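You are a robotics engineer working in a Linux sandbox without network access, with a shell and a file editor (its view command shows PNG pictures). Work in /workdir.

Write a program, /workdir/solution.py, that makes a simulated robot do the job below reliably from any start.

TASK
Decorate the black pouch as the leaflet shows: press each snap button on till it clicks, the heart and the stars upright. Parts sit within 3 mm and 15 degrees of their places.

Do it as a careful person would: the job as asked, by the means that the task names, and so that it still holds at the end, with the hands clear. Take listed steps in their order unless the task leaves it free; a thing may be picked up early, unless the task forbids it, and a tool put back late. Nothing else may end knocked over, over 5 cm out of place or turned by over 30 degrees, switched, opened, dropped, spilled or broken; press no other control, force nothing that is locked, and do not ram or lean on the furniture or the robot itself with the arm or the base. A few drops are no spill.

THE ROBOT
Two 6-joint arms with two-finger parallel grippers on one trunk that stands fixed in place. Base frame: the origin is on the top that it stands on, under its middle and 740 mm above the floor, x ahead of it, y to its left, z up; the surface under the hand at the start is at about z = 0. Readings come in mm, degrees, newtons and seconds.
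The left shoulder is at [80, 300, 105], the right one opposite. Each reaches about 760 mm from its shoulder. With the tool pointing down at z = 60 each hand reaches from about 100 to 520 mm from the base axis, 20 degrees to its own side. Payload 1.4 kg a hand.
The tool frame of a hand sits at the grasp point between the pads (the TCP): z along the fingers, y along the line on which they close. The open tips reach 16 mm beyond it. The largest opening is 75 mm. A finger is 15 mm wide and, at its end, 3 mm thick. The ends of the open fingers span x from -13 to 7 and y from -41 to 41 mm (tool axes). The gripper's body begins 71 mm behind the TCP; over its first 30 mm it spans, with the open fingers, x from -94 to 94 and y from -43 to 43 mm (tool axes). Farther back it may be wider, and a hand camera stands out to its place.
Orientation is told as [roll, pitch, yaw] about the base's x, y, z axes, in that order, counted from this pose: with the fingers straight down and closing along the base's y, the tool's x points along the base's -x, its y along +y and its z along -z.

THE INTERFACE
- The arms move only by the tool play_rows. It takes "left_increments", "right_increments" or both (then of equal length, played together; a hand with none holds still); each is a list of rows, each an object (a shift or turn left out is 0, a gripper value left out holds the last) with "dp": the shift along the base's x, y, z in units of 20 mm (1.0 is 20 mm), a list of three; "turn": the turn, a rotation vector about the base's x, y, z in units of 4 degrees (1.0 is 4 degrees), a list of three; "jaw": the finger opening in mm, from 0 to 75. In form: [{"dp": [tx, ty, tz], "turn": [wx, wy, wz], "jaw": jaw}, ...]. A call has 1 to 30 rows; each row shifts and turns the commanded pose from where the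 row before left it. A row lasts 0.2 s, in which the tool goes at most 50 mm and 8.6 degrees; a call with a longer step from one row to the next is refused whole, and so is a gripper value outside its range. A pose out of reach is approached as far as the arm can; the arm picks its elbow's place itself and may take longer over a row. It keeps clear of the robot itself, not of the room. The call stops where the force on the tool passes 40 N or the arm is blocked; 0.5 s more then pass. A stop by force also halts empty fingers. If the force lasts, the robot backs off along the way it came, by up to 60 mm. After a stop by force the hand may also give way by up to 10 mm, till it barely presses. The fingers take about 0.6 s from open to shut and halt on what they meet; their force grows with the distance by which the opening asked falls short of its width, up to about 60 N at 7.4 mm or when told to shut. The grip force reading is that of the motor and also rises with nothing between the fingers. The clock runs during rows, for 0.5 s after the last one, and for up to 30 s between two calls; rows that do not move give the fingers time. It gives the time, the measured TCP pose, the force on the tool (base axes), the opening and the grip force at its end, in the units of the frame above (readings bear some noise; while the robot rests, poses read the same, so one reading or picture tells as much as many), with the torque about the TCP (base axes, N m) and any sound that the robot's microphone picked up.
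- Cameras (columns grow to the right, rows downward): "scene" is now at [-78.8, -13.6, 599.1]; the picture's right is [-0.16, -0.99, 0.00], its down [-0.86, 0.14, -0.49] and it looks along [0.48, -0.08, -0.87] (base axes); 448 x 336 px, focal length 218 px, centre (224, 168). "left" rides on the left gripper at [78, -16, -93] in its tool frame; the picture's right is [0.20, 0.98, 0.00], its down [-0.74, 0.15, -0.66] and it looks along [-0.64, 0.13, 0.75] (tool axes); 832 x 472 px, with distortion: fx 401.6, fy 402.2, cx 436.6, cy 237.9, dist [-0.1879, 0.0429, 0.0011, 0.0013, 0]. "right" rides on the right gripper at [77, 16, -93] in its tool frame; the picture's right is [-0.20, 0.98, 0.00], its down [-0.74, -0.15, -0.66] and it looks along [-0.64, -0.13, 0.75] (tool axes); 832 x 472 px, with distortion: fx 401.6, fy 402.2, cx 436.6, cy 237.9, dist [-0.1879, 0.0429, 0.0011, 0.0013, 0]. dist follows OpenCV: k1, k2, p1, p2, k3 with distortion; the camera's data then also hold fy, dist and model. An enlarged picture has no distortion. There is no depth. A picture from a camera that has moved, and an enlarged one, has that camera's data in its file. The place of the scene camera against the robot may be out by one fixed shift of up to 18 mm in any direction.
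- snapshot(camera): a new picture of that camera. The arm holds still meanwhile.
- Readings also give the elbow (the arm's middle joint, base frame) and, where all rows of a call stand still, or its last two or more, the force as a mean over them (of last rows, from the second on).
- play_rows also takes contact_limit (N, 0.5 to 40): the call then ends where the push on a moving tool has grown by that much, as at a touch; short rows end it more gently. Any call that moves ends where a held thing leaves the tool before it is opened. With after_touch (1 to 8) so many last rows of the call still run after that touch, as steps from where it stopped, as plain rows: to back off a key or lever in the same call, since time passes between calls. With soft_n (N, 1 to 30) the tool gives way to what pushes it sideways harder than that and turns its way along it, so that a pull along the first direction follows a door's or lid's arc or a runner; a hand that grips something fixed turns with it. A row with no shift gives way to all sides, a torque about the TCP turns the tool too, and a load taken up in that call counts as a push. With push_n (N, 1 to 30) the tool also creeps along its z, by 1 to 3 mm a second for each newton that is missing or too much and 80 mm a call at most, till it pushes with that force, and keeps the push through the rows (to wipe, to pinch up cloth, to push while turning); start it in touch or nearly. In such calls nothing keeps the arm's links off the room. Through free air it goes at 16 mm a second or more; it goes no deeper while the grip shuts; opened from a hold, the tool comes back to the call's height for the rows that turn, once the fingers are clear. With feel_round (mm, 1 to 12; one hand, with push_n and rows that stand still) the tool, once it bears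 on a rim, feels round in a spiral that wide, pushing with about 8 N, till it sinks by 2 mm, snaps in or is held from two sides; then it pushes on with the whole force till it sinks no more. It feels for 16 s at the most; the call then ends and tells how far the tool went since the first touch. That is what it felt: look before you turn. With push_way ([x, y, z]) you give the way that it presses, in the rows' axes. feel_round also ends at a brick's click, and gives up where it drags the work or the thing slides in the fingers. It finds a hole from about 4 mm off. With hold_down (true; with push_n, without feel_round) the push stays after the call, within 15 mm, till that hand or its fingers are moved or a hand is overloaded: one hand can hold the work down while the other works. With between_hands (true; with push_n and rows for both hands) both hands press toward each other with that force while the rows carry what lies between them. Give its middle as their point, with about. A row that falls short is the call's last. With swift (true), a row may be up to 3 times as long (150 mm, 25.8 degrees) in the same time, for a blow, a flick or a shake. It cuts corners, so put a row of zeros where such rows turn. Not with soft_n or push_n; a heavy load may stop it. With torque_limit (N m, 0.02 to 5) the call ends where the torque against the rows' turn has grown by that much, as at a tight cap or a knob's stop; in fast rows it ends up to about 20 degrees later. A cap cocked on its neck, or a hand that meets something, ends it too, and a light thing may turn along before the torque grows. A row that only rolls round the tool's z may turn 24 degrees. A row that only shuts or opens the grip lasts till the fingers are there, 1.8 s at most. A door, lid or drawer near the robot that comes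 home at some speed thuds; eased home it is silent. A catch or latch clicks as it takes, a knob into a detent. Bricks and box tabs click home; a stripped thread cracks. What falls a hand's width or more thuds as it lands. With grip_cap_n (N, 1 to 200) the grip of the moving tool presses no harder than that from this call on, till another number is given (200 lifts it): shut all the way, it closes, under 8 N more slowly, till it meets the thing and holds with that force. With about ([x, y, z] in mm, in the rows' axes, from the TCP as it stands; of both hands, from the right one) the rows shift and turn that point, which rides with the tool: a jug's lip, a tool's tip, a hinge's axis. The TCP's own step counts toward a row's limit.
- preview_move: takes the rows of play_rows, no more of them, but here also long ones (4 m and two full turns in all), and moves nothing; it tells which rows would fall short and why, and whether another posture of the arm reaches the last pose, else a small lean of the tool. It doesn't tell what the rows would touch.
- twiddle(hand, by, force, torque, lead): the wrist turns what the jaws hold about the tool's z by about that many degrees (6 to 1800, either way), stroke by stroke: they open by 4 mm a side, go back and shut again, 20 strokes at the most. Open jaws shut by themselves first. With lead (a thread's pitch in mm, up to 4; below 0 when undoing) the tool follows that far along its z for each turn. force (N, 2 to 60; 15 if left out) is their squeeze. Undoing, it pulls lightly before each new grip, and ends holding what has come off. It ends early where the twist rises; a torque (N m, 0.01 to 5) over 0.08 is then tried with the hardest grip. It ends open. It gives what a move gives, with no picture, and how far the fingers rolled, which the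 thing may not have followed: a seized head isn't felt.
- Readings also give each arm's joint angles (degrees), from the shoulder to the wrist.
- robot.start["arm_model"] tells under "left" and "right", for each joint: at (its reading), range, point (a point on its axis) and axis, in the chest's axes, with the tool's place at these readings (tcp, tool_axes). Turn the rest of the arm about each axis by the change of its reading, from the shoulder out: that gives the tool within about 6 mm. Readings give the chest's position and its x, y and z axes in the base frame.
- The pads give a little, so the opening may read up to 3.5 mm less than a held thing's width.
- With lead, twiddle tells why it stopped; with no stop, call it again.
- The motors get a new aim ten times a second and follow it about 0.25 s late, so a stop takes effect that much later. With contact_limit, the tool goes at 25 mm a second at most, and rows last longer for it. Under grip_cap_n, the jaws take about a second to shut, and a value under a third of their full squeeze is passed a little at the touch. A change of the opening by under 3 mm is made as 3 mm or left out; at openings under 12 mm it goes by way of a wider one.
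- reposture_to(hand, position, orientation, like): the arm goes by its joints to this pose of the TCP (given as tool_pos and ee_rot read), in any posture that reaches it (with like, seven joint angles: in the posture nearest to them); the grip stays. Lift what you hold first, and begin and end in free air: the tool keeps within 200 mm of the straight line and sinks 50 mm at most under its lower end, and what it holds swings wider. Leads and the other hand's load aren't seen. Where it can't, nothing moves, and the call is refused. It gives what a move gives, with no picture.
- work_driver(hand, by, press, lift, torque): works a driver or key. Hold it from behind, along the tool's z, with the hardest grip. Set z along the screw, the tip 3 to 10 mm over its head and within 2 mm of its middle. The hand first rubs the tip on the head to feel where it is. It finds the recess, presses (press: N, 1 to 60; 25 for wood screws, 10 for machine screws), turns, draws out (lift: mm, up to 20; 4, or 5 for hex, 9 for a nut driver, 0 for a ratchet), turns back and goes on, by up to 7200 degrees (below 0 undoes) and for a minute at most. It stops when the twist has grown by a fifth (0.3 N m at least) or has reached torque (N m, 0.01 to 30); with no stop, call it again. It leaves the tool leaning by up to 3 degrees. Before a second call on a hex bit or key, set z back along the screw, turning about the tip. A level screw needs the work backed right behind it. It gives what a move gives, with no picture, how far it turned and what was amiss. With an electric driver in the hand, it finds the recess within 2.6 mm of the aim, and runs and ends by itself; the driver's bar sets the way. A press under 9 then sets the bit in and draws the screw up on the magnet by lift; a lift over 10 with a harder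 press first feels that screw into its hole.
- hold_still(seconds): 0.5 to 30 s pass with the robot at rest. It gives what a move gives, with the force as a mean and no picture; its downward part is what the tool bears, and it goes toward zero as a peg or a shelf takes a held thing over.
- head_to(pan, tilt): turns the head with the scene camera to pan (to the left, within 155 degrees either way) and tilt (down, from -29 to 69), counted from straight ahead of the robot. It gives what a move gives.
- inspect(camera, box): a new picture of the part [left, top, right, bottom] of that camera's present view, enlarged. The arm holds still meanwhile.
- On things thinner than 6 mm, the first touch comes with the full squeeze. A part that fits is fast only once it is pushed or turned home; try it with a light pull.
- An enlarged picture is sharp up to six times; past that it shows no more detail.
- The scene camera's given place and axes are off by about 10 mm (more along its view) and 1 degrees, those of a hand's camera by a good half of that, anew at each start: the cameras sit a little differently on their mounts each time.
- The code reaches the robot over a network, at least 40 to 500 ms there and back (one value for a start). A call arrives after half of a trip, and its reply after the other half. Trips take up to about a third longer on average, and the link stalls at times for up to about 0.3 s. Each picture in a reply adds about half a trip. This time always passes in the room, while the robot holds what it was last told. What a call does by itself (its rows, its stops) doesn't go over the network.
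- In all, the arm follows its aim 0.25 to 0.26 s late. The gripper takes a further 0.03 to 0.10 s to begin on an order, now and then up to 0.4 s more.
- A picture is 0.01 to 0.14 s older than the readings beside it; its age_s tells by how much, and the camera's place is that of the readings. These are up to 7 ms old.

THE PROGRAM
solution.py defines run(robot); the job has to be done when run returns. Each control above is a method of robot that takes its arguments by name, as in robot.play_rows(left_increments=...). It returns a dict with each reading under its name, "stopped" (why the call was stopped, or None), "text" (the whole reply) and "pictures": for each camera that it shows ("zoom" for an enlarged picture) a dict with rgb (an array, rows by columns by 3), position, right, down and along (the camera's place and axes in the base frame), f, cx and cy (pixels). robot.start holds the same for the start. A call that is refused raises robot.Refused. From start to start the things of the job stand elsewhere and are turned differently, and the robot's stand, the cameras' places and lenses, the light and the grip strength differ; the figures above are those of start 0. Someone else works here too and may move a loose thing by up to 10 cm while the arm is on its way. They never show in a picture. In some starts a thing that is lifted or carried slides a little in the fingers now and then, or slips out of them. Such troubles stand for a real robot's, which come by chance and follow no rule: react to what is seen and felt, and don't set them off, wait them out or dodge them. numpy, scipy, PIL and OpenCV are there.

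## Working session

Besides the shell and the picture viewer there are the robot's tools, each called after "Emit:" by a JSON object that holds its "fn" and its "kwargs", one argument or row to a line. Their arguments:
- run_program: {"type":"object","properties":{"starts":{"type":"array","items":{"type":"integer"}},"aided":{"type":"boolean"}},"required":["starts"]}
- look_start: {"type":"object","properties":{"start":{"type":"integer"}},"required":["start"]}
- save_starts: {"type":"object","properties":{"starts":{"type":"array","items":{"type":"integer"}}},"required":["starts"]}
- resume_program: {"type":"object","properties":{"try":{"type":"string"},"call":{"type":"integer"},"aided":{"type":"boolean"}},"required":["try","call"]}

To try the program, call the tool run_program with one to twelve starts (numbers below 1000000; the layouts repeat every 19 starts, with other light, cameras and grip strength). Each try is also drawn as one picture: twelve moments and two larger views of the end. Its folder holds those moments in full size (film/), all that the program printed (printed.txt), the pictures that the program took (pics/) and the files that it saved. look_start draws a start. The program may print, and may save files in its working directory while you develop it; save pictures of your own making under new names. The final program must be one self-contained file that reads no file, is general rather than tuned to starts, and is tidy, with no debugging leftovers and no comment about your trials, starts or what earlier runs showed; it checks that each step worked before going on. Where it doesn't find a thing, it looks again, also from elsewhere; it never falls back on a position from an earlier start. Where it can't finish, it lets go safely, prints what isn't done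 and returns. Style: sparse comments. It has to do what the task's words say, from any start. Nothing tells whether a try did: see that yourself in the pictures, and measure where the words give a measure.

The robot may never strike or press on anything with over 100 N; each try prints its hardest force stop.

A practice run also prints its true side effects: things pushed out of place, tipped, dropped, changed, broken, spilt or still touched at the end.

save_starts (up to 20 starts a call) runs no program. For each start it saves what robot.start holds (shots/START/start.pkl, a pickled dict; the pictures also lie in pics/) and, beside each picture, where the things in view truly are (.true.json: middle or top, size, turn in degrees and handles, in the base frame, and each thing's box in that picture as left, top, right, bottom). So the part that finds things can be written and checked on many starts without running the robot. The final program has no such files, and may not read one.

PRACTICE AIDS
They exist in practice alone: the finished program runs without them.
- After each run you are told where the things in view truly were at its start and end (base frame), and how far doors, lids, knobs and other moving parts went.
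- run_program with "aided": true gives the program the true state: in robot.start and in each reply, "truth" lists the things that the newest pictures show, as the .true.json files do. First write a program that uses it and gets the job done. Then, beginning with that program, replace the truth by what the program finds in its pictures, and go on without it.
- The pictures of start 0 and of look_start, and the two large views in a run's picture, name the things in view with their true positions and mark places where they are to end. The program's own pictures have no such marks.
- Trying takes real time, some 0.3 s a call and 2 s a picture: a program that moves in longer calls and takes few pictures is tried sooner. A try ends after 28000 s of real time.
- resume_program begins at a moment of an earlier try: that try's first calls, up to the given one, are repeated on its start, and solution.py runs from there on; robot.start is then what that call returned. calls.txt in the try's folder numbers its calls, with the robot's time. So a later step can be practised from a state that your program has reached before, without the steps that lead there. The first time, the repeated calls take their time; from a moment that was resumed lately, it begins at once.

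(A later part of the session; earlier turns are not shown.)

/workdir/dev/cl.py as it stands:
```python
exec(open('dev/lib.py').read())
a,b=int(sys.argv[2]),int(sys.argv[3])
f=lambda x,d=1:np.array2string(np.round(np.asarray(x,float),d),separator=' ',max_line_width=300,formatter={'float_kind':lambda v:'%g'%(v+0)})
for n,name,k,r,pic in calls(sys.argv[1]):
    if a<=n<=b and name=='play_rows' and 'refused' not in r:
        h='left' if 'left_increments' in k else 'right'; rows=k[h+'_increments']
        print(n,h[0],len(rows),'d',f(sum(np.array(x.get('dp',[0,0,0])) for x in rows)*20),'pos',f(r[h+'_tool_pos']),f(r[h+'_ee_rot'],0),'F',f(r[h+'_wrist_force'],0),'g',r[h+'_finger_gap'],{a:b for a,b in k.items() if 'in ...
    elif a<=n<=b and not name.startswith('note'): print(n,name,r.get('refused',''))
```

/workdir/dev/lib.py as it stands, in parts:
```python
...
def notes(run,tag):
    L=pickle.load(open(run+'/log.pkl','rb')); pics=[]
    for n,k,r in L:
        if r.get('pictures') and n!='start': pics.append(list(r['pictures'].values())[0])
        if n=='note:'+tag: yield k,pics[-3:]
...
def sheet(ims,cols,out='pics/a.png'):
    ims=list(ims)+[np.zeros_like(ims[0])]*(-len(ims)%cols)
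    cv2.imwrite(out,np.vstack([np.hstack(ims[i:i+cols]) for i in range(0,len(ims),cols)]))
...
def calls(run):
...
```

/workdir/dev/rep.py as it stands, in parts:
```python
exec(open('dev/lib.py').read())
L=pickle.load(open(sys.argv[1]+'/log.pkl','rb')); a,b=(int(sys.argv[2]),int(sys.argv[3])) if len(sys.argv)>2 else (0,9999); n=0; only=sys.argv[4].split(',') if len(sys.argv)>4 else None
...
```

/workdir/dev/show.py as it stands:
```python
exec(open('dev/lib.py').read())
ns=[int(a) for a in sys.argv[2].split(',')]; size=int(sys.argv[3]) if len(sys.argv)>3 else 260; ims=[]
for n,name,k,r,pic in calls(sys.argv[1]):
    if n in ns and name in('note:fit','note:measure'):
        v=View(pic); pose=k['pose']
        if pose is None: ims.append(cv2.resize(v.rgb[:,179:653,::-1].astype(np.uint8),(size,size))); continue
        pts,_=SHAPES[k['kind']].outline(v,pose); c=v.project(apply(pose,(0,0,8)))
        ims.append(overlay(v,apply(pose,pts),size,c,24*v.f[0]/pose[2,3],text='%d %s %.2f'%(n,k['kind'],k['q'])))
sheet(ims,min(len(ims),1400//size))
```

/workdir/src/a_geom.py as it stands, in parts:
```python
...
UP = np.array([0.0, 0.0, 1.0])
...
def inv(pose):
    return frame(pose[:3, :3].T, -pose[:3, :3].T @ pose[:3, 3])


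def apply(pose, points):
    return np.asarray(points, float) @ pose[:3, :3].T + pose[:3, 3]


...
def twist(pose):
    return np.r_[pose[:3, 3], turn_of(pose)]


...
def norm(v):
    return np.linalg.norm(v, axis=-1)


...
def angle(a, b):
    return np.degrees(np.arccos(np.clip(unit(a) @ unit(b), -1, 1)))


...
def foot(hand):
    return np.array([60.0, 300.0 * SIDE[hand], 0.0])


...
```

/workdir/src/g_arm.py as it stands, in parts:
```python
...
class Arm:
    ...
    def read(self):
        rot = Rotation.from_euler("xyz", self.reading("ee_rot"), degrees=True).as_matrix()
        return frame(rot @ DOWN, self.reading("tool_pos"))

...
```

View /workdir/pics/a.png

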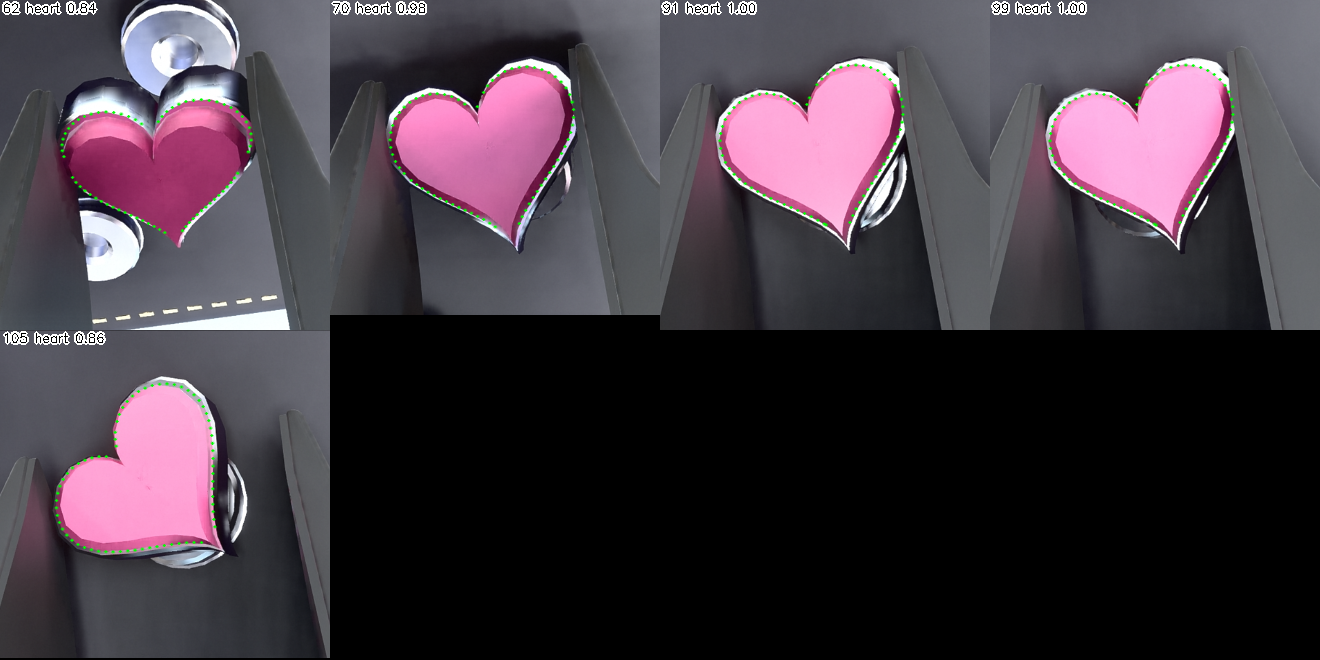

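```bash
cd /workdir && python dev/rep.py runs/028_start25 20 260 | cut -c1-170 | head -70; python dev/cl.py runs/028_start25 36 70 | cut -c1-170
```

```text
21 pouch l 11.0 [355.2 71.9 -0.3 -0.2 0.3 -93.3]
23 pouch l 9.3 [353.9 71.6 0.2 0.1 -0.4 -94.6]
27 fingers right 1.0
29 pouch r 11.1 [337.2 93.9 5.3 0.4 2.9 -96.1]
31 pouch r 9.7 [353.7 71.4 0.1 -0.2 0.1 -97.5]
33 pouch r 12.0 [352.3 72.7 1.3 0.1 0 -97]
36 measure r heart 0.95 ('[469.8 -162.3 -4.4]', 11)
36 grasp r 25.0 tilt 0 q [18 36 82 51 1 -1]
40 fit 0.91 d [0.1 2.7 -3.2] [-0.5 -6.4 -2.1] at [-3.2 3 27.7] gap 40.0
47 fit 0.94 d [0.1 -2.4 1.3] [1.9 1.6 1.4] at [-4.3 -2.2 13.3] gap 40.0
49 shut [-0.2 -1.7 1.2] 26.2
51 fit 0.95 d [-1.6 1.5 0.3] [-1.4 -1.1 0.5] at [-5.3 -0.3 13.2] gap 26.2
53 STOP stopped in row 11 (right hand): the held thing left the tool; the commanded pose is now the measured one
53 setback 0 the right arm stopped: stopped in row 11 (right hand): the held thing left the tool; the commanded pose is now the measured one
61 measure l heart 0.0 False
71 measure l heart 0.0 False
85 measure l heart 0.0 False
90 measure l heart 0.0 False
103 measure l heart 0.0 False
119 measure l heart 0.0 False
136 measure l heart 0.0 False
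139 measure l heart 0.0 False
143 measure r heart 0.54 ('[515.6 -699.4 3.9]', 21)
151 measure l heart 0.0 False
151 setback 0 no loose heart button is to be seen
161 measure l heart 0.0 False
175 measure l heart 0.0 False
180 measure l heart 0.0 False
187 measure l heart 0.0 False
203 measure l heart 0.0 False
216 measure l heart 0.0 False
225 measure l heart 0.0 False
228 measure l heart 0.0 False
236 measure r heart 0.84 ('[414.5 -160.8 4.5]', 81)
236 setback 0 no hand can get at the heart button
249 measure l heart 0.0 False
36 inspect 
37 r 13 d [-46.5 -6.1 -1.4] pos [423.9 -157.4 63.7] [3 -11 16] F [0 1 1] g 40.0    
38 r 7 d [28.5 12.5 -27.3] pos [450.7 -146.8 39.7] [3 -12 17] F [-2 0 0] g 40.0    
39 r 2 d [1.7 1.9 -3.3] pos [452.8 -145.1 36.4] [3 -12 18] F [-2 -1 0] g 40.0    
40 inspect 
41 r 3 d [-0.9 2.7 -13.9] pos [453.8 -140.3 20.2] [3 -18 20] F [1 0 0] g 40.0    
42 r 2 d [-1.2 -1.8 -0.1] pos [452.3 -141.8 19.3] [3 -18 20] F [1 0 0] g 40.0    
43 r 2 d [0.3 -0.3 0.8] pos [451.8 -142 19.2] [3 -19 20] F [1 0 0] g 40.0    
44 r 2 d [0.8 -0.1 0.9] pos [452.5 -142 22.6] [4 -18 20] F [-1 0 0] g 40.0    
45 r 2 d [0.1 -0.1 -2.5] pos [453.1 -141.3 22.4] [4 -19 19] F [0 0 1] g 40.0    
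46 r 2 d [-0.5 -0.8 -2.3] pos [452.8 -141.9 20.3] [4 -18 19] F [-2 0 0] g 40.0    
47 inspect 
48 r 1 d [0.6 -1.6 -0.1] pos [453.5 -142.4 19.9] [3 -19 22] F [3 1 0] g 40.0    
49 r 2 d [0 0 0] pos [453.5 -143.4 19.6] [3 -18 22] F [-1 -2 0] g 26.2    
50 r 3 d [-0.1 0 14] pos [451.3 -144.3 27.2] [3 -18 22] F [1 1 -1] g 26.2    
51 inspect 
52 r 7 d [-14.4 -5.2 40.4] pos [437.8 -149.3 68] [3 -18 22] F [0 0 -1] g 26.2    
53 r 25 d [-96.1 225 -1.7] pos [415.3 -69.2 71.3] [-6 -9 89] F [0 0 0] g 0.0  stopped in row 11 (right hand): the held thing left the tool  
54 r 2 d [0 0 0] pos [415.3 -69.1 71.2] [-6 -9 89] F [0 -1 0] g 0.0    
55 r 12 d [-10.8 -6.4 -3.4] pos [403.7 -74.3 66.9] [3 -24 30] F [2 1 0] g 75.0    
56 snapshot 
57 r 30 d [-362.9 -457.9 47.9] pos [41.8 -534.1 115.3] [2 -6 -98] F [0 -2 0] g 75.0    
58 r 9 d [-93.4 81.2 12] pos [-52.3 -453.3 127] [2 -1 -130] F [0 0 1] g 75.0    
59 l 15 d [211.7 -64.6 -59.1] pos [156.1 370 68.7] [1 26 56] F [0 0 0] g 75.0    
60 snapshot 
61 inspect 
62 l 15 d [-210.2 63.8 56.8] pos [-52 432.4 123.8] [0 3 131] F [2 -2 -2] g 75.0    
63 head_to 
64 inspect 
65 head_to 
66 inspect 
67 head_to 
68 inspect 
69 l 16 d [214.3 -75.6 -55.8] pos [159.4 358.4 70.3] [1 25 50] F [0 1 1] g 75.0    
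70 snapshot 
```

View /workdir/runs/028_start25/film.png

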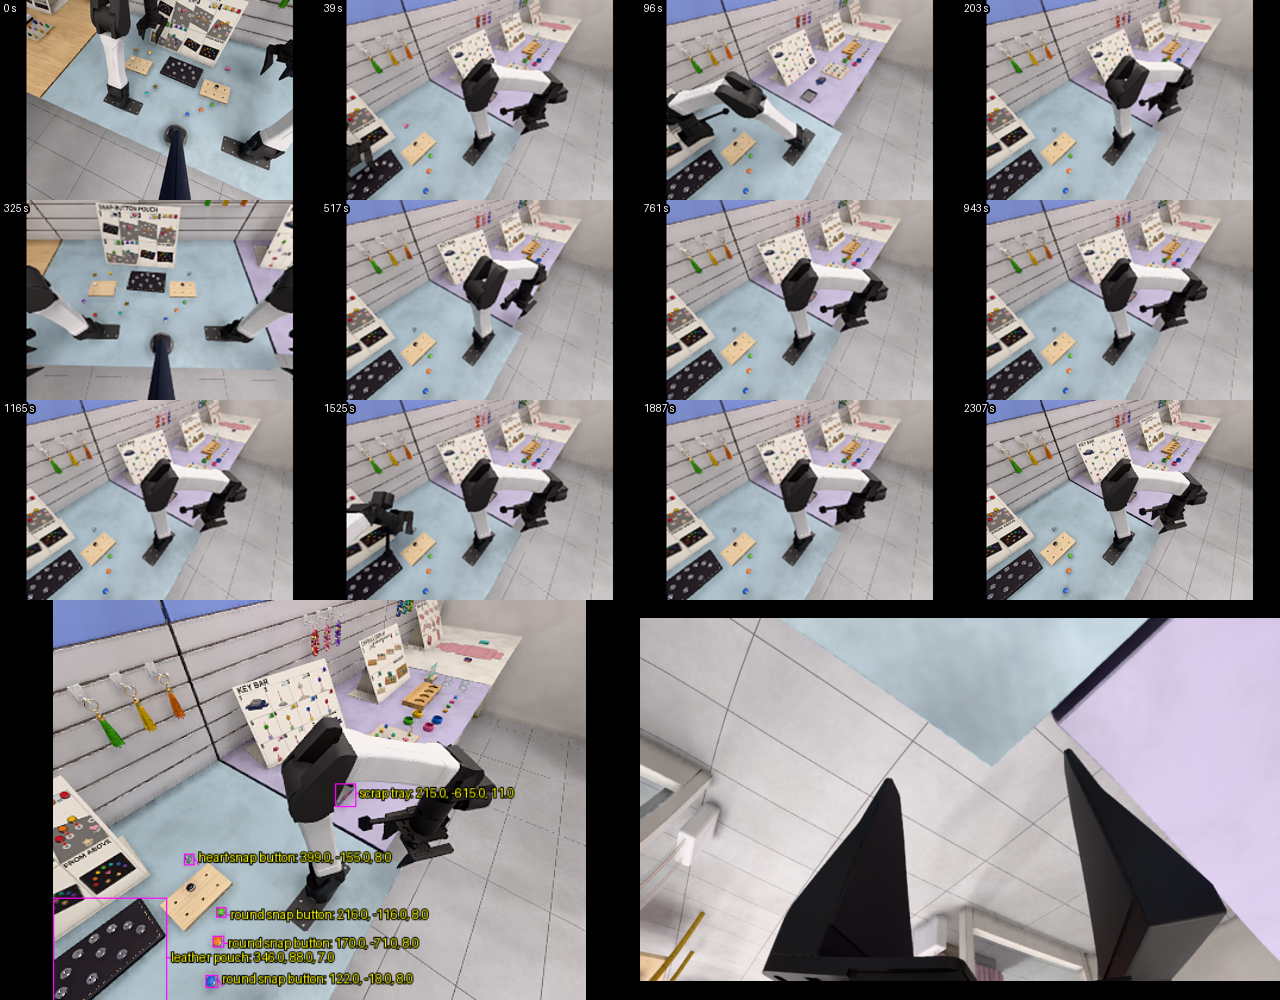

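```bash
cd /workdir && cat > dev/pic.py <<'E'
exec(open('dev/lib.py').read())
want=[int(x) for x in sys.argv[2].split(',')]; W=int(sys.argv[3]) if len(sys.argv)>3 else 640; ims=[]
for n,name,k,r,pic in calls(sys.argv[1]):
    if n in want and r.get('pictures'):
        im=cv2.resize(np.asarray(pic['rgb'])[...,::-1].astype(np.uint8),(W,W*472//832),interpolation=cv2.INTER_AREA); cv2.putText(im,str(n),(4,18),0,.6,(0,0,255),2); ims.append(im)
sheet(ims,min(len(ims),int(sys.argv[4]) if len(sys.argv)>4 else 2))
E
python dev/pic.py runs/028_start25 56,235,236,61 640; python dev/rep.py runs/028_start25 260 1040 measure,setback | grep -v "l heart 0.0" | cut -c1-120
```

```text
331 setback 0 no loose heart button is to be seen
418 measure r heart 0.78 ('[418.3 -165.6 7.6]', 82)
418 setback 0 no hand can get at the heart button
514 setback 0 no loose heart button is to be seen
592 measure r heart 0.83 ('[416.1 -166.6 -8.2]', 83)
592 setback 0 no hand can get at the heart button
688 setback 0 no loose heart button is to be seen
777 setback 0 no loose heart button is to be seen
866 setback 0 no loose heart button is to be seen
949 setback 0 no loose heart button is to be seen
1035 setback 0 no loose heart button is to be seen
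```

View /workdir/pics/a.png

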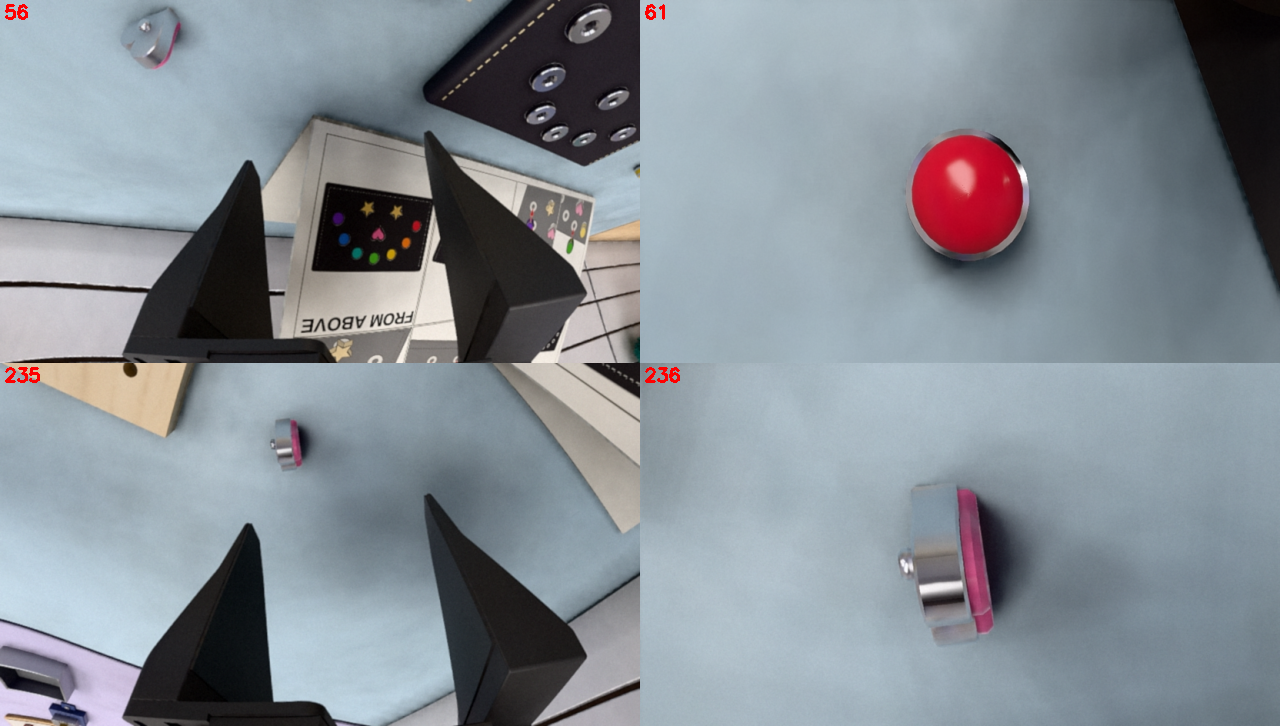

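```bash
cd /workdir && cat > dev/t41.py <<'E'
exec(open('dev/lib.py').read())
import os
f=lambda x,d=1:np.array2string(np.round(np.asarray(x,float),d),separator=' ',max_line_width=300,formatter={'float_kind':lambda v:'%g'%(v+0)})
tot=0; att=[]
for run in sorted(glob.glob(sys.argv[1])):
    if not os.path.exists(run+'/log.pkl'): continue
    last=None; holding=False; cur=None
    for n,name,k,r,pic in calls(run):
        if name=='play_rows':
            h='left' if 'left_increments' in k else 'right'; R=r
            if 'left the tool' in str(r.get('stopped')): print(run,n,'DROP')
        if name=='note:shut': holding=True; last=None
        if name in('note:push','note:confirm','note:setback','note:measure'): 
            last=None; holding&=name=='note:push' and 'snap' not in k['text']
        if name=='note:fit' and holding:
            H=inv(k['fingers'][0])@k['pose']; kind=k['kind']; q=k['q']
            if last is not None:
                tot+=1; d=apply(H,(0,0,8))-apply(last[0],(0,0,8)); a=angle(H[:3,2],last[0][:3,2])
                if norm(d)>2 or a>6: print(run,n,k['kind'],f(d),round(a),'q',round(last[1],2),round(k['q'],2),'gap',last[2],k['fingers'][1])
            last=H,k['q'],k['fingers'][1]; Hh=H
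        if name=='note:attempt': cur=[run[5:8]+'s'+run[14:],n,kind,round(norm((np.array(R[h+'_tool_pos'])-foot(h))[:2])),round(angle(Hh[:3,2],-UP)),round(q,2),[]]; att.append(cur)
        if name=='note:aimed': cur.append(k['miss'][:3,3].round(1).tolist())
        if name=='note:push': cur[6].append('%.1f/%.0f%s'%(k['z'],k['F'][2],'S' if 'snap' in k['text'] else ''))
        if name=='note:touch' and len(cur)<9: cur.append(twist(k['stud']).round(1).tolist()+[round(k['deeper'],1)])
print(tot,len(att))
for a in att:
    if a[6] and 'S' not in a[6][0]: print(*a)
for lo,hi in((0,300),(300,350),(350,400),(400,440),(440,470),(470,600)):
    s=[a for a in att if lo<=a[3]<hi and a[6]]; print(lo,hi,len(s),sum('S' not in a[6][0] for a in s))
E
python dev/t41.py 'runs/02[1-8]*'
```

```text
runs/021_start1 135 star [3.8 0.9 -4.3] 5 q 0.91 0.73 gap 25.7 25.7
runs/021_start10 332 yellow [1.8 -0.6 -2.5] 2 q 0.96 1.0 gap 18.4 18.4
runs/021_start10 415 teal [1.5 0.6 -2.4] 2 q 0.98 0.92 gap 18.4 18.4
runs/021_start10 453 blue [1.5 0.5 -2.4] 1 q 1.0 0.96 gap 18.4 18.4
runs/021_start2 243 orange [-1.4 0.5 2.7] 3 q 0.94 0.92 gap 18.5 18.5
runs/021_start3 157 red [-0.9 0.5 2] 4 q 0.97 0.98 gap 18.4 18.4
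runs/021_start3 247 yellow [-2.1 1 3.4] 3 q 1.0 0.97 gap 18.4 18.4
runs/021_start3 385 purple [1.2 -0.5 -1.9] 1 q 0.98 0.89 gap 18.4 18.4
runs/021_start4 190 orange [-1 0.4 1.8] 2 q 0.98 0.99 gap 18.5 18.5
runs/021_start4 266 green [-0.9 0.3 1.8] 2 q 0.99 0.96 gap 18.5 18.5
runs/022_start12 274 yellow [1.7 -0.7 -2.3] 2 q 1.0 0.92 gap 18.3 18.3
runs/022_start12 374 blue [1.5 -0.6 -2.1] 1 q 0.87 0.92 gap 18.3 18.3
runs/022_start13 308 blue [1.2 0.3 -2.1] 1 q 0.99 0.98 gap 18.6 18.6
runs/022_start18 195 red [1.8 0.7 -2.5] 1 q 0.99 0.98 gap 18.5 18.5
runs/022_start18 346 teal [-1.4 -0.6 2.1] 2 q 0.98 1.0 gap 18.5 18.5
runs/022_start18 377 blue [1.9 0.7 -2.7] 2 q 0.95 0.97 gap 18.5 18.5
runs/022_start24 406 purple [1.4 -0.4 -2] 1 q 0.95 0.98 gap 18.3 18.3
runs/022_start30 329 blue [-1 0.4 1.9] 3 q 0.9 0.96 gap 18.6 18.6
runs/022_start6 57 heart [-2.4 -0.8 3.1] 3 q 0.89 0.86 gap 26.2 26.2
runs/022_start7 154 star [1.6 0.1 -2.2] 1 q 1.0 0.84 gap 25.4 25.4
runs/022_start7 435 blue [1.7 0.6 -2.7] 2 q 0.97 1.0 gap 18.5 18.5
runs/028_start15 143 star [5.2 -1.6 -7.1] 10 q 1.0 0.88 gap 25.4 25.4
runs/028_start15 146 star [-4.6 1.6 6.3] 10 q 0.88 1.0 gap 25.4 25.4
runs/028_start15 489 yellow [1.8 -0.7 -2.8] 3 q 0.97 0.97 gap 18.6 18.6
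runs/028_start16 386 teal [-3 -1.5 6.2] 6 q 0.73 0.89 gap 18.5 18.5
runs/028_start16 389 teal [-0.9 -0.4 2.2] 3 q 0.89 0.8 gap 18.5 18.5
runs/028_start16 404 teal [-4.8 -1.2 9.3] 9 q 0.77 1.0 gap 18.5 18.5
runs/028_start21 47 heart [-3 1.6 2.6] 20 q 0.7 0.82 gap 26.6 26.6
runs/028_start25 53 DROP
runs/028_start26 189 star [-1.4 3.8 1.3] 4 q 0.68 0.59 gap 25.4 25.4
runs/028_start31 271 yellow [1.1 -0.6 -1.8] 2 q 1.0 0.96 gap 18.5 18.5
runs/028_start31 414 purple [1.8 -0.7 -2.9] 1 q 0.83 0.94 gap 18.5 18.8
runs/028_start34 100 star [2 -0.9 -3.3] 11 q 1.0 0.9 gap 25.5 25.5
runs/028_start34 103 star [0 0.1 0.6] 7 q 0.9 1.0 gap 25.5 25.5
runs/028_start34 261 yellow [1.4 -0.8 -2.5] 3 q 0.96 0.95 gap 18.2 18.2
runs/028_start34 371 blue [1 0.4 -1.9] 2 q 0.98 0.95 gap 18.6 18.6
runs/028_start34 374 blue [-1.6 -0.6 2.5] 2 q 0.95 0.98 gap 18.6 18.2
runs/028_start34 397 blue [1.4 0.5 -2.1] 1 q 0.99 0.95 gap 18.2 18.2
runs/028_start35 377 teal [1.7 0.5 -2.6] 0 q 0.8 0.86 gap 18.5 18.5
runs/028_start36 263 yellow [-1 -0.3 1.8] 2 q 0.93 0.97 gap 18.4 18.4
runs/028_start6 62 heart [-2 -0.7 2.5] 2 q 0.9 0.84 gap 26.4 26.4
runs/028_start6 105 heart [4.1 -0.9 3.7] 5 q 1.0 0.86 gap 25.6 33.6
runs/028_start6 389 blue [-1 0.4 2.2] 3 q 0.86 0.97 gap 18.4 18.4
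runs/028_start9 233 orange [-1.1 0.5 1.9] 2 q 0.98 1.0 gap 18.3 18.3
391 299
021s1 186 red 384 2 0.98 ['-4.3/11', '-5.2/21'] [0.3, 0.6, -0.9] [-0.8, 1.3, 0.0, 0.9, -1.6, -1.5, np.float64(-1.7)]
021s1 350 green 350 3 0.98 ['-2.5/12', '-6.0/20S'] [0.1, 0.1, -1.0]
021s17 422 purple 327 27 0.94 ['-3.3/13', '-9.3/21S'] [0.3, 1.4, -1.8]
021s3 236 yellow 305 3 0.98 ['-4.6/11', '-5.6/23'] [-0.2, -0.2, -2.1] [-0.7, -1.3, 0.0, -1.7, -3.4, 0.2, np.float64(-0.7)]
021s7 203 star 230 1 1.0 ['-4.3/13', '-4.6/24'] [0.6, -0.3, -0.8] [-1.2, 2.8, 0.0, -0.1, 0.9, -1.5, np.float64(-4.1)]
021s7 220 star 230 0 1.0 ['-0.9/14', '-1.4/23'] [0.9, 0.3, -0.2] [0.3, 1.1, 0.0, 0.1, 1.1, -0.6, np.float64(-4.3)]
021s7 234 star 229 0 1.0 ['-0.6/14', '-5.4/27'] [1.3, -0.4, -0.3] [-0.6, 1.2, 0.0, 0.2, 1.3, -1.1, np.float64(-4.0)]
021s7 291 star 235 1 1.0 ['-3.4/14', '-4.1/23'] [0.5, -0.6, -1.7] [-1.0, 1.0, -0.0, -0.9, 0.0, 0.1, np.float64(-4.0)]
021s7 304 star 235 3 1.0 ['-0.3/14', '-0.6/23'] [1.2, -0.6, -0.9] [-0.6, 0.6, -0.0, 1.3, -0.2, 1.0, np.float64(-4.0)]
021s7 324 star 236 4 1.0 ['-0.1/13', '-4.1/26'] [-0.0, -0.4, -1.2] [0.7, -0.8, 0.0, 2.8, -0.5, 0.5, np.float64(-3.9)]
021s7 373 star 239 0 1.0 ['-4.2/12', '-4.6/23'] [0.4, 0.4, -1.6] [-1.2, 0.8, -0.0, -0.3, 0.3, -1.7, np.float64(-4.2)]
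021s7 386 star 240 1 1.0 ['-0.6/14', '-1.0/24'] [0.9, -1.4, -1.2] [-1.7, 0.0, -0.0, -0.1, 0.2, 0.6, np.float64(-4.1)]
021s7 400 star 240 0 1.0 ['-0.5/14', '-4.5/27'] [0.4, 1.1, -1.3] [0.2, 0.1, -0.0, -0.7, 0.4, -0.6, np.float64(-4.3)]
021s7 449 star 241 1 1.0 ['-3.7/12', '-4.1/22'] [0.4, 0.6, -1.1] [1.3, -0.9, 0.0, 1.2, 0.5, -1.2, np.float64(-4.3)]
021s7 462 star 242 0 1.0 ['-0.5/14', '-0.9/24'] [0.2, -0.6, -1.7] [-0.2, 0.7, 0.0, 0.9, 0.2, 0.3, np.float64(-4.3)]
021s7 477 star 241 0 1.0 ['-0.4/14', '-4.4/27'] [0.6, -0.5, -0.1] [0.7, 0.4, -0.0, 0.5, -0.1, 0.4, np.float64(-4.2)]
021s7 527 star 240 0 1.0 ['-4.0/13', '-4.4/24'] [0.2, 0.1, -2.7] [-2.2, 1.6, -0.0, -0.5, 0.1, -0.2, np.float64(-4.0)]
021s7 540 star 238 0 1.0 ['-0.8/14', '-1.1/22'] [0.3, -0.7, -0.8] [-1.2, 0.1, 0.0, -0.6, 0.2, 0.8, np.float64(-4.2)]
021s7 555 star 241 1 1.0 ['-0.2/14', '-3.8/26'] [0.7, 0.1, -0.6] [-0.6, 0.3, -0.0, -0.5, 0.3, 0.6, np.float64(-4.2)]
021s7 570 star 239 2 1.0 ['-0.8/13', '-3.1/27'] [0.5, 0.8, -0.6] [-0.6, -0.8, -0.0, -0.3, 0.2, -0.9, np.float64(-4.0)]
021s7 622 star 228 0 1.0 ['-4.1/14', '-4.5/23'] [0.3, -0.0, -1.0] [-3.2, 0.8, 0.0, -1.4, 0.4, -1.1, np.float64(-4.0)]
021s7 633 star 228 1 1.0 ['-0.6/14', '-1.0/23'] [-0.1, 0.2, -2.2] [-0.2, 0.3, 0.0, -1.1, 0.4, -1.2, np.float64(-4.2)]
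021s7 645 star 228 2 1.0 ['-0.2/15', '-5.7/27'] [-0.5, 0.2, -1.5] [0.5, -0.4, 0.0, -0.8, 0.0, 0.3, np.float64(-4.1)]
022s14 187 orange 288 2 1.0 ['-3.9/13', '-5.0/22'] [0.8, 0.3, -0.9] [0.6, 1.6, 0.0, -1.2, -0.7, -0.5, np.float64(-3.7)]
022s16 264 red 431 2 0.99 ['-3.6/10', '-5.2/19'] [-1.2, 0.3, -1.4] [-1.1, 0.5, 0.0, -2.3, 1.5, -0.2, np.float64(-1.4)]
022s18 331 teal 256 2 1.0 ['-2.3/14', '-2.3/23'] [-0.1, 1.4, -1.1] [-0.8, 0.2, 0.0, 2.6, 0.7, 0.7, np.float64(0.5)]
022s6 57 heart 484 3 0.86 ['-4.3/10', '-10.3/17'] [-0.5, -1.1, 0.1] [-0.1, 3.8, 0.0, -30.6, 1.2, 10.2, np.float64(-0.8)]
028s16 268 yellow 339 2 0.98 ['-1.3/12', '-2.1/21'] [0.4, 0.2, -1.0] [-0.7, 0.9, -0.7, -0.1, 2.0, 0.3, np.float64(-0.8)]
028s16 285 yellow 340 2 1.0 ['-0.4/12', '-1.5/22'] [0.5, 1.1, -2.4] [-0.5, 1.1, -0.9, -0.1, 1.4, -1.2, np.float64(-1.1)]
028s16 305 yellow 340 2 1.0 ['-1.3/15', '-6.6/25S'] [0.7, 0.4, -2.3]
028s16 389 teal 296 35 0.8 ['-5.3/13', '-14.4/21'] [-0.8, 0.4, -0.1] [1.0, -1.9, -0.1, -0.5, 3.7, -0.3, np.float64(-0.2)]
028s26 600 blue 477 20 0.93 ['-2.9/8', '-8.2/17S'] [-0.5, 0.0, -2.2]
028s31 335 teal 354 32 1.0 ['-2.2/9', '-4.3/19'] [0.3, -0.4, -1.8] [-0.4, 0.1, -0.7, 1.8, 4.4, -75.7, np.float64(-0.8)]
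028s35 377 teal 296 30 0.86 ['-3.2/13', '-11.5/23S'] [-1.0, -0.4, -1.7]
028s36 120 star 243 9 1.0 ['-3.5/14', '-5.6/23'] [-0.2, 0.4, -3.5] [-0.5, 0.8, -2.2, 8.7, -1.5, 76.2, np.float64(-2.7)]
028s6 62 heart 484 3 0.84 ['-3.3/11', '-9.6/18'] [-0.2, -0.9, -0.9] [0.1, 2.7, -0.5, -30.2, 4.1, 5.7, np.float64(-0.6)]
028s6 81 heart 482 35 0.98 ['-3.9/8', '-7.3/15'] [0.3, 1.0, -0.2] [-0.8, 1.4, -3.3, 6.1, 3.1, -3.3, np.float64(-3.4)]
0 300 126 24
300 350 73 5
350 400 49 3
400 440 22 1
440 470 9 0
470 600 20 4
```

```bash
cd /workdir && python dev/rep.py runs/028_start15 115 400 measure,grasp,fit,shut,relay,setback,push | cut -c1-150 | grep -v "measure . star 0.[345]" ; python dev/show.py runs/028_start15 137,143,146,225,231,237,318,324,330,345,352 260
```

```text
115 fit 0.93 d [-0.1 -0.1 0.3] [0.5 -0.4 -1.5] at [3.6 0 19.5] gap 34.3
119 measure l star 0.94 ('[110.7 246.3 1.1]', 0)
119 grasp l 39.5 tilt 27 q [-12 -4 146 64 -10 19]
123 fit 1.0 d [0.9 -0.7 0.8] [-1.1 -0.4 -0.6] at [2.4 -0.4 31.9] gap 40.5
129 fit 1.0 d [1.2 -1.1 -1.3] [0.7 0.2 0.9] at [3.4 -0.6 10.9] gap 40.5
133 fit 1.0 d [-0.2 0.2 -0.2] [0.6 -0.5 0.2] at [1.7 -0.1 12.6] gap 40.5
134 shut [-0.1 0 0] 25.4
136 fit 1.0 d [-1.5 -0.6 0.8] [2.3 -0.7 1.9] at [0.3 -0.3 13.4] gap 25.4
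143 fit 0.88 d [5.9 -2.9 -7] [8.4 4.4 4.1] at [5.6 -2 6.3] gap 25.4
143 relay star l cost -1.0 lean 27 -> 2 [155 10 0]
146 fit 1.0 d [-5.3 2.8 6.2] [-8.1 -4.6 -3.9] at [0.9 -0.3 12.6] gap 25.4
208 measure l star 0.66 ('[156.1 12.8 8.3]', 20)
214 measure l star 0.82 ('[153.9 11.5 9.8]', 20)
214 grasp l 3.4 tilt 0 q [-72 0 128 32 0 -5]
218 fit 1.0 d [-0.1 2.3 7.3] [-5 3.9 1.3] at [-4.6 1.7 38.5] gap 40.5
226 fit 1.0 d [-2.6 -1 2] [-1.4 0.6 -0.9] at [-8.7 -0.7 15.9] gap 40.5
230 fit 1.0 d [2.3 2.6 -4.7] [-5 0.1 -2.4] at [21.8 -2 8.9] gap 40.5
237 fit 1.0 d [-1.6 -1.5 4.4] [0.1 0.1 0.5] at [-5.6 -1.4 17.3] gap 40.2
237 setback 2 the fingers don't get round the star button
242 measure l star 0.6 ('[151.7 16 14.9]', 9)
286 measure l star 0.63 ('[153.5 14.6 12.1]', 12)
305 measure l star 0.74 ('[153.8 11 8.8]', 21)
305 grasp r 4.3 tilt 9 q [80 35 84 71 -6 23]
311 measure r star 0.92 ('[166.7 14.7 2.4]', 9)
311 grasp r 2.7 tilt 9 q [77 24 100 54 -2 33]
315 fit 1.0 d [0.2 -2.4 0.2] [8.7 7.4 3.4] at [5.3 -1.3 29.6] gap 40.0
321 fit 1.0 d [0.5 -0.4 -0.4] [-0.2 0 0.3] at [5.6 0.9 14.3] gap 40.0
325 fit 1.0 d [0 0.3 -0.3] [0 0 0.1] at [5.6 0.9 14.2] gap 40.0
330 fit 1.0 d [-0.1 0.1 0.5] [0 -0.1 0] at [5.5 0.9 14] gap 39.7
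330 setback 2 the fingers don't get round the star button
335 measure r star 0.94 ('[167.7 14 2.8]', 9)
335 grasp r 2.7 tilt 9 q [77 22 102 58 1 68]
338 fit 1.0 d [2.2 -1.7 -0.8] [1.2 10.1 2.9] at [-1.3 -2 31.9] gap 40.0
342 fit 1.0 d [-1.1 1.4 -1.1] [-0.2 0.1 -0.1] at [-3.5 0.9 10.6] gap 40.0
348 shut [-1.2 0.9 -1.2] 25.4
350 fit 1.0 d [0 0.4 1] [-0.3 -0.4 1.8] at [-4.8 0 9.7] gap 25.4
350 relay star r cost -2.3 lean 8 -> 0 [120 -60 0]
353 fit 0.98 d [-0.5 -0.3 0.6] [1.1 -0.2 0.7] at [-5.2 -0.2 10.3] gap 25.4
361 measure r star 0.9 ('[118.8 -63.1 8.8]', 1)
361 grasp r 2.0 tilt 0 q [69 3 125 52 0 -49]
365 fit 1.0 d [-1.7 2.4 8.4] [1.2 0.8 0.3] at [-5.9 3.2 36.9] gap 40.5
370 fit 1.0 d [0.6 0.6 -0.6] [0.3 -0.2 0.1] at [-2.6 0.5 9.7] gap 40.5
374 shut [0.9 0.6 -0.7] 25.4
376 fit 1.0 d [0.2 -0.8 1] [1.7 0.6 0.8] at [-3 -0.1 10.4] gap 25.4
381 fit 0.98 d [0.5 0.4 -0.8] [-1.6 -0.6 -1.2] at [-2.4 0.1 9.6] gap 25.4
384 fit 0.98 d [-0.1 0 0] [-0.6 -0.8 -0.5] at [-2.4 0 9.6] gap 25.4
387 push 14 -3.9 [2 3 11] SNAP
392 fit 0.91 d [-0.5 -0.2 0.7] [0.3 -0.1 0.5] at [-3.1 -1.1 16.5] gap 34.3
398 measure l red 0.92 ('[391.7 301.3 -1.3]', 1)
398 grasp l 1.9 tilt 9 q [3 16 110 47 8 51]
```

View /workdir/pics/a.png

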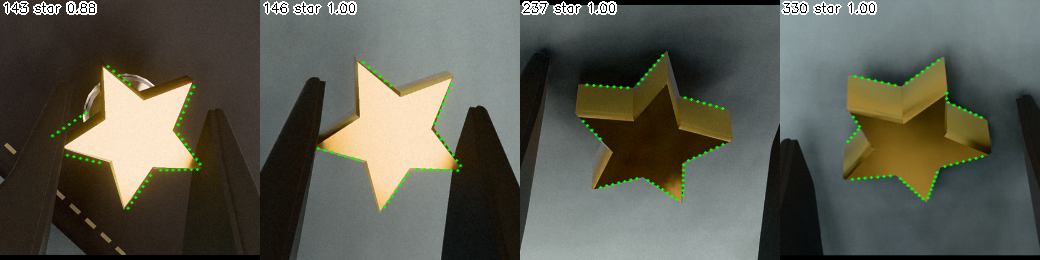

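```bash
cd /workdir && python dev/cl.py runs/028_start15 219 237 | cut -c1-150; python dev/cl.py runs/028_start15 316 330 | cut -c1-150; python dev/rep.py runs/028_start35 66 100 | cut -c1-150;  python dev/cl.py runs/028_start35 72 87 | cut -c1-150
```

```text
219 l 3 d [4.3 -9.4 -20.4] pos [184.2 33.6 20.3] [6 -12 -81] F [0 1 -1] g 40.5    
220 l 2 d [1.4 -3.6 -1.1] pos [184.1 33.2 20.4] [6 -11 -81] F [0 2 2] g 40.5    
221 l 2 d [1.5 -3.2 -1.2] pos [184.3 33.1 20.4] [6 -11 -80] F [0 0 4] g 40.5    
222 l 2 d [1.3 -3.1 -1.2] pos [184.2 32.9 20.1] [6 -11 -80] F [-1 3 4] g 40.5    
223 l 2 d [1.4 -2.9 -0.9] pos [184.1 32.7 20.1] [6 -11 -80] F [-1 3 7] g 40.5    
224 l 2 d [1.5 -2.7 -0.9] pos [184.2 32.6 20.1] [6 -11 -80] F [-2 4 8] g 40.5    
225 l 6 d [0 0 0] pos [184.4 32.7 20.2] [6 -11 -80] F [-2 3 5] g 40.5 {'push_n': 1, 'push_way': [0, 0, -1]}   
226 inspect 
227 l 2 d [0.4 -5.5 0.2] pos [183.1 32.1 21.1] [8 -10 -80] F [-2 8 7] g 40.5    
228 l 2 d [2.1 -5.5 -3] pos [183.6 32.3 21.1] [8 -10 -80] F [-3 7 9] g 40.5    
229 l 6 d [0 0 0] pos [193 7.8 25.9] [9 -16 -80] F [0 -1 2] g 40.5 {'push_n': 1, 'push_way': [0, 0, -1]}   
230 inspect 
231 l 6 d [-8.7 23.2 -1.7] pos [190.7 17 22.2] [13 -14 -77] F [0 -2 2] g 40.5    
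232 l 3 d [-5.7 13.5 -0.3] pos [187.2 27.5 22.8] [13 -12 -77] F [1 -3 0] g 40.5    
233 l 2 d [-2.2 3 -0.9] pos [184.7 31.1 22.7] [12 -12 -77] F [2 0 1] g 40.2    
234 l 2 d [0.3 -0.6 -0.8] pos [184.3 31.3 22.8] [13 -12 -77] F [0 0 2] g 40.2    
235 l 2 d [0.7 -0.8 -0.9] pos [185.4 31.5 22.6] [12 -11 -77] F [0 0 2] g 40.5    
236 l 2 d [-0.4 -1 -0.7] pos [184.6 31.1 22.4] [12 -11 -77] F [0 0 3] g 40.2    
237 inspect 
316 r 3 d [-1.2 2.8 -18.1] pos [166.2 31.8 25.6] [-12 4 107] F [0 -5 1] g 40.0    
317 r 2 d [-0.5 0.8 -4.2] pos [165.5 32.2 25.6] [-12 4 107] F [0 -1 5] g 40.0    
318 r 2 d [0.2 0.4 -4.2] pos [165.6 32 25.6] [-13 4 107] F [-1 0 6] g 39.7    
319 r 2 d [0.1 0.6 -4.2] pos [165.9 32 25.3] [-13 4 107] F [-2 -2 9] g 39.7    
320 r 6 d [0 0 0] pos [166.3 31.9 25.7] [-13 4 107] F [0 -3 5] g 40.0 {'push_n': 1, 'push_way': [0, 0, -1]}   
321 inspect 
322 r 2 d [-0.6 0.4 -1.3] pos [166.1 32 25.5] [-13 4 107] F [-1 -1 5] g 39.7    
323 r 2 d [0.2 0.3 -3.6] pos [166 31.9 25.4] [-13 4 107] F [-1 2 9] g 39.7    
324 r 6 d [0 0 0] pos [166 31.9 25.9] [-13 4 107] F [0 3 4] g 40.0 {'push_n': 1, 'push_way': [0, 0, -1]}   
325 inspect 
326 r 2 d [-0.6 0.4 -1.3] pos [166.3 31.9 25.4] [-12 4 107] F [-1 0 5] g 39.7    
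327 r 2 d [-0.4 0.3 -3.2] pos [166.3 31.7 25.2] [-12 4 107] F [0 1 7] g 39.7    
328 r 2 d [-0.4 0.5 -3] pos [166.2 31.8 25.1] [-12 4 107] F [-1 0 7] g 39.7    
329 r 6 d [0 0 0] pos [166.2 31.8 25.3] [-12 4 107] F [0 -1 6] g 39.7 {'push_n': 1, 'push_way': [0, 0, -1]}   
330 inspect 
66 fit 1.0 d [0.1 -0.5 0] [-1.8 -0.1 -0.4] at [-1.6 -0.5 32.1] gap 39.8
73 fit 1.0 d [1.2 0.8 -2.4] [0.6 0.7 0.1] at [0.4 1.3 12.2] gap 39.8
80 fit 1.0 d [-0.1 -1.6 0.3] [0.3 0.3 0.4] at [-2.9 -1.4 11.3] gap 39.8
87 fit 1.0 d [0.1 0.7 -0.1] [-0.1 -0.1 -0.2] at [-2.5 1.6 11.8] gap 39.8
87 setback 1 the fingers don't get round the star button
92 measure r star 0.96 ('[432.3 43.4 0.9]', 0)
92 grasp r 9.0 tilt 18 q [52 46 69 58 -17 113]
95 fit 0.98 d [5.1 0.2 -4.1] [1.1 -0.9 -0.4] at [-2 0.1 24.6] gap 39.8
99 fit 0.94 d [-2.4 -0.6 4.7] [3.3 0.4 2.8] at [-7.2 -0.3 14.7] gap 39.8
72 r 2 d [0.3 1.2 1] pos [420.4 27.8 19.9] [4 -26 18] F [-1 0 0] g 39.8    
73 inspect 
74 r 2 d [-3.7 0 3.2] pos [417.7 27.3 22.3] [3 -25 18] F [-1 -2 0] g 39.8    
75 r 2 d [0.1 0.9 -1.5] pos [417.7 27.3 22.3] [3 -25 18] F [0 1 0] g 39.8    
76 r 2 d [0.1 0.9 -1.5] pos [416.3 29.2 22.5] [3 -25 18] F [-1 -1 0] g 39.8    
77 r 2 d [1.5 -1 -1.7] pos [418.3 29.2 21.2] [3 -25 18] F [-1 0 0] g 39.8    
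78 r 2 d [-0.5 -1 -0.4] pos [419 29.3 20.4] [3 -25 18] F [0 0 1] g 39.8    
79 r 2 d [-1.2 -1.1 0.4] pos [418 28.1 17.6] [3 -24 18] F [1 2 1] g 39.8    
80 inspect 
81 r 2 d [-0.4 -1.6 5.3] pos [416.1 26.5 21.9] [3 -24 18] F [-2 -2 -2] g 39.8    
82 r 2 d [2.5 0.4 -1.3] pos [417.7 26.8 22.8] [3 -25 18] F [-1 0 0] g 39.8    
83 r 2 d [0.9 0.1 -2.2] pos [418.4 27.8 22.5] [3 -25 18] F [-1 0 1] g 39.8    
84 r 2 d [0.2 -0.9 -1.9] pos [419.9 26.9 21.2] [3 -25 17] F [0 0 0] g 39.8    
85 r 2 d [-1.3 0 -0.6] pos [419.5 26.8 20.7] [3 -24 18] F [0 0 1] g 39.8    
86 r 2 d [-0.9 0.1 -0.1] pos [418.8 26.1 18.2] [3 -24 18] F [1 1 0] g 39.8    
87 inspect 
```

```bash
cd /workdir && cat dev/show.py; python dev/rep.py runs/028_start15 146 310 measure | cut -c1-100; python dev/show.py runs/028_start15 152,208,214,242,286,305,311 260
```

```text
exec(open('dev/lib.py').read())
ns=[int(a) for a in sys.argv[2].split(',')]; size=int(sys.argv[3]) if len(sys.argv)>3 else 260; ims=[]
for n,name,k,r,pic in calls(sys.argv[1]):
    if n in ns and name in('note:fit','note:measure'):
        v=View(pic); pose=k['pose']
        if pose is None: ims.append(cv2.resize(v.rgb[:,179:653,::-1].astype(np.uint8),(size,size))); continue
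        pts,_=SHAPES[k['kind']].outline(v,pose); c=v.project(apply(pose,(0,0,8)))
        ims.append(overlay(v,apply(pose,pts),size,c,24*v.f[0]/pose[2,3],text='%d %s %.2f'%(n,k['kind'],k['q'])))
sheet(ims,min(len(ims),1400//size))
154 measure l star 0.58 ('[152.7 14.4 13.4]', 9)
181 measure r star 0.39 ('[413.4 -124.2 -0.9]', 3)
193 measure l star 0.44 ('[382.6 184 -3.1]', 1)
196 measure l star 0.42 ('[377.4 194.6 12.8]', 91)
199 measure l star 0.58 ('[151.3 15 13.9]', 9)
202 measure l star 0.41 ('[381.2 186.6 0.3]', 1)
205 measure l star 0.44 ('[384.7 179.1 -10.9]', 2)
208 measure l star 0.66 ('[156.1 12.8 8.3]', 20)
211 measure l star 0.46 ('[383 187.6 2.3]', 2)
214 measure l star 0.82 ('[153.9 11.5 9.8]', 20)
242 measure l star 0.6 ('[151.7 16 14.9]', 9)
248 measure r star 0.39 ('[414.7 -122.5 -3.9]', 23)
268 measure l star 0.46 ('[381.4 182.9 -6.9]', 0)
271 measure l star 0.45 ('[377.2 194.1 12.6]', 92)
274 measure l star 0.57 ('[151 15 14]', 9)
283 measure l star 0.44 ('[382.2 185 -0.7]', 1)
286 measure l star 0.63 ('[153.5 14.6 12.1]', 12)
292 measure r star 0.38 ('[417.6 -122 -5.8]', 18)
299 measure l star 0.45 ('[382.9 185.6 2.6]', 20)
302 measure l star 0.45 ('[384.1 181.7 -4.9]', 1)
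305 measure l star 0.74 ('[153.8 11 8.8]', 21)
```

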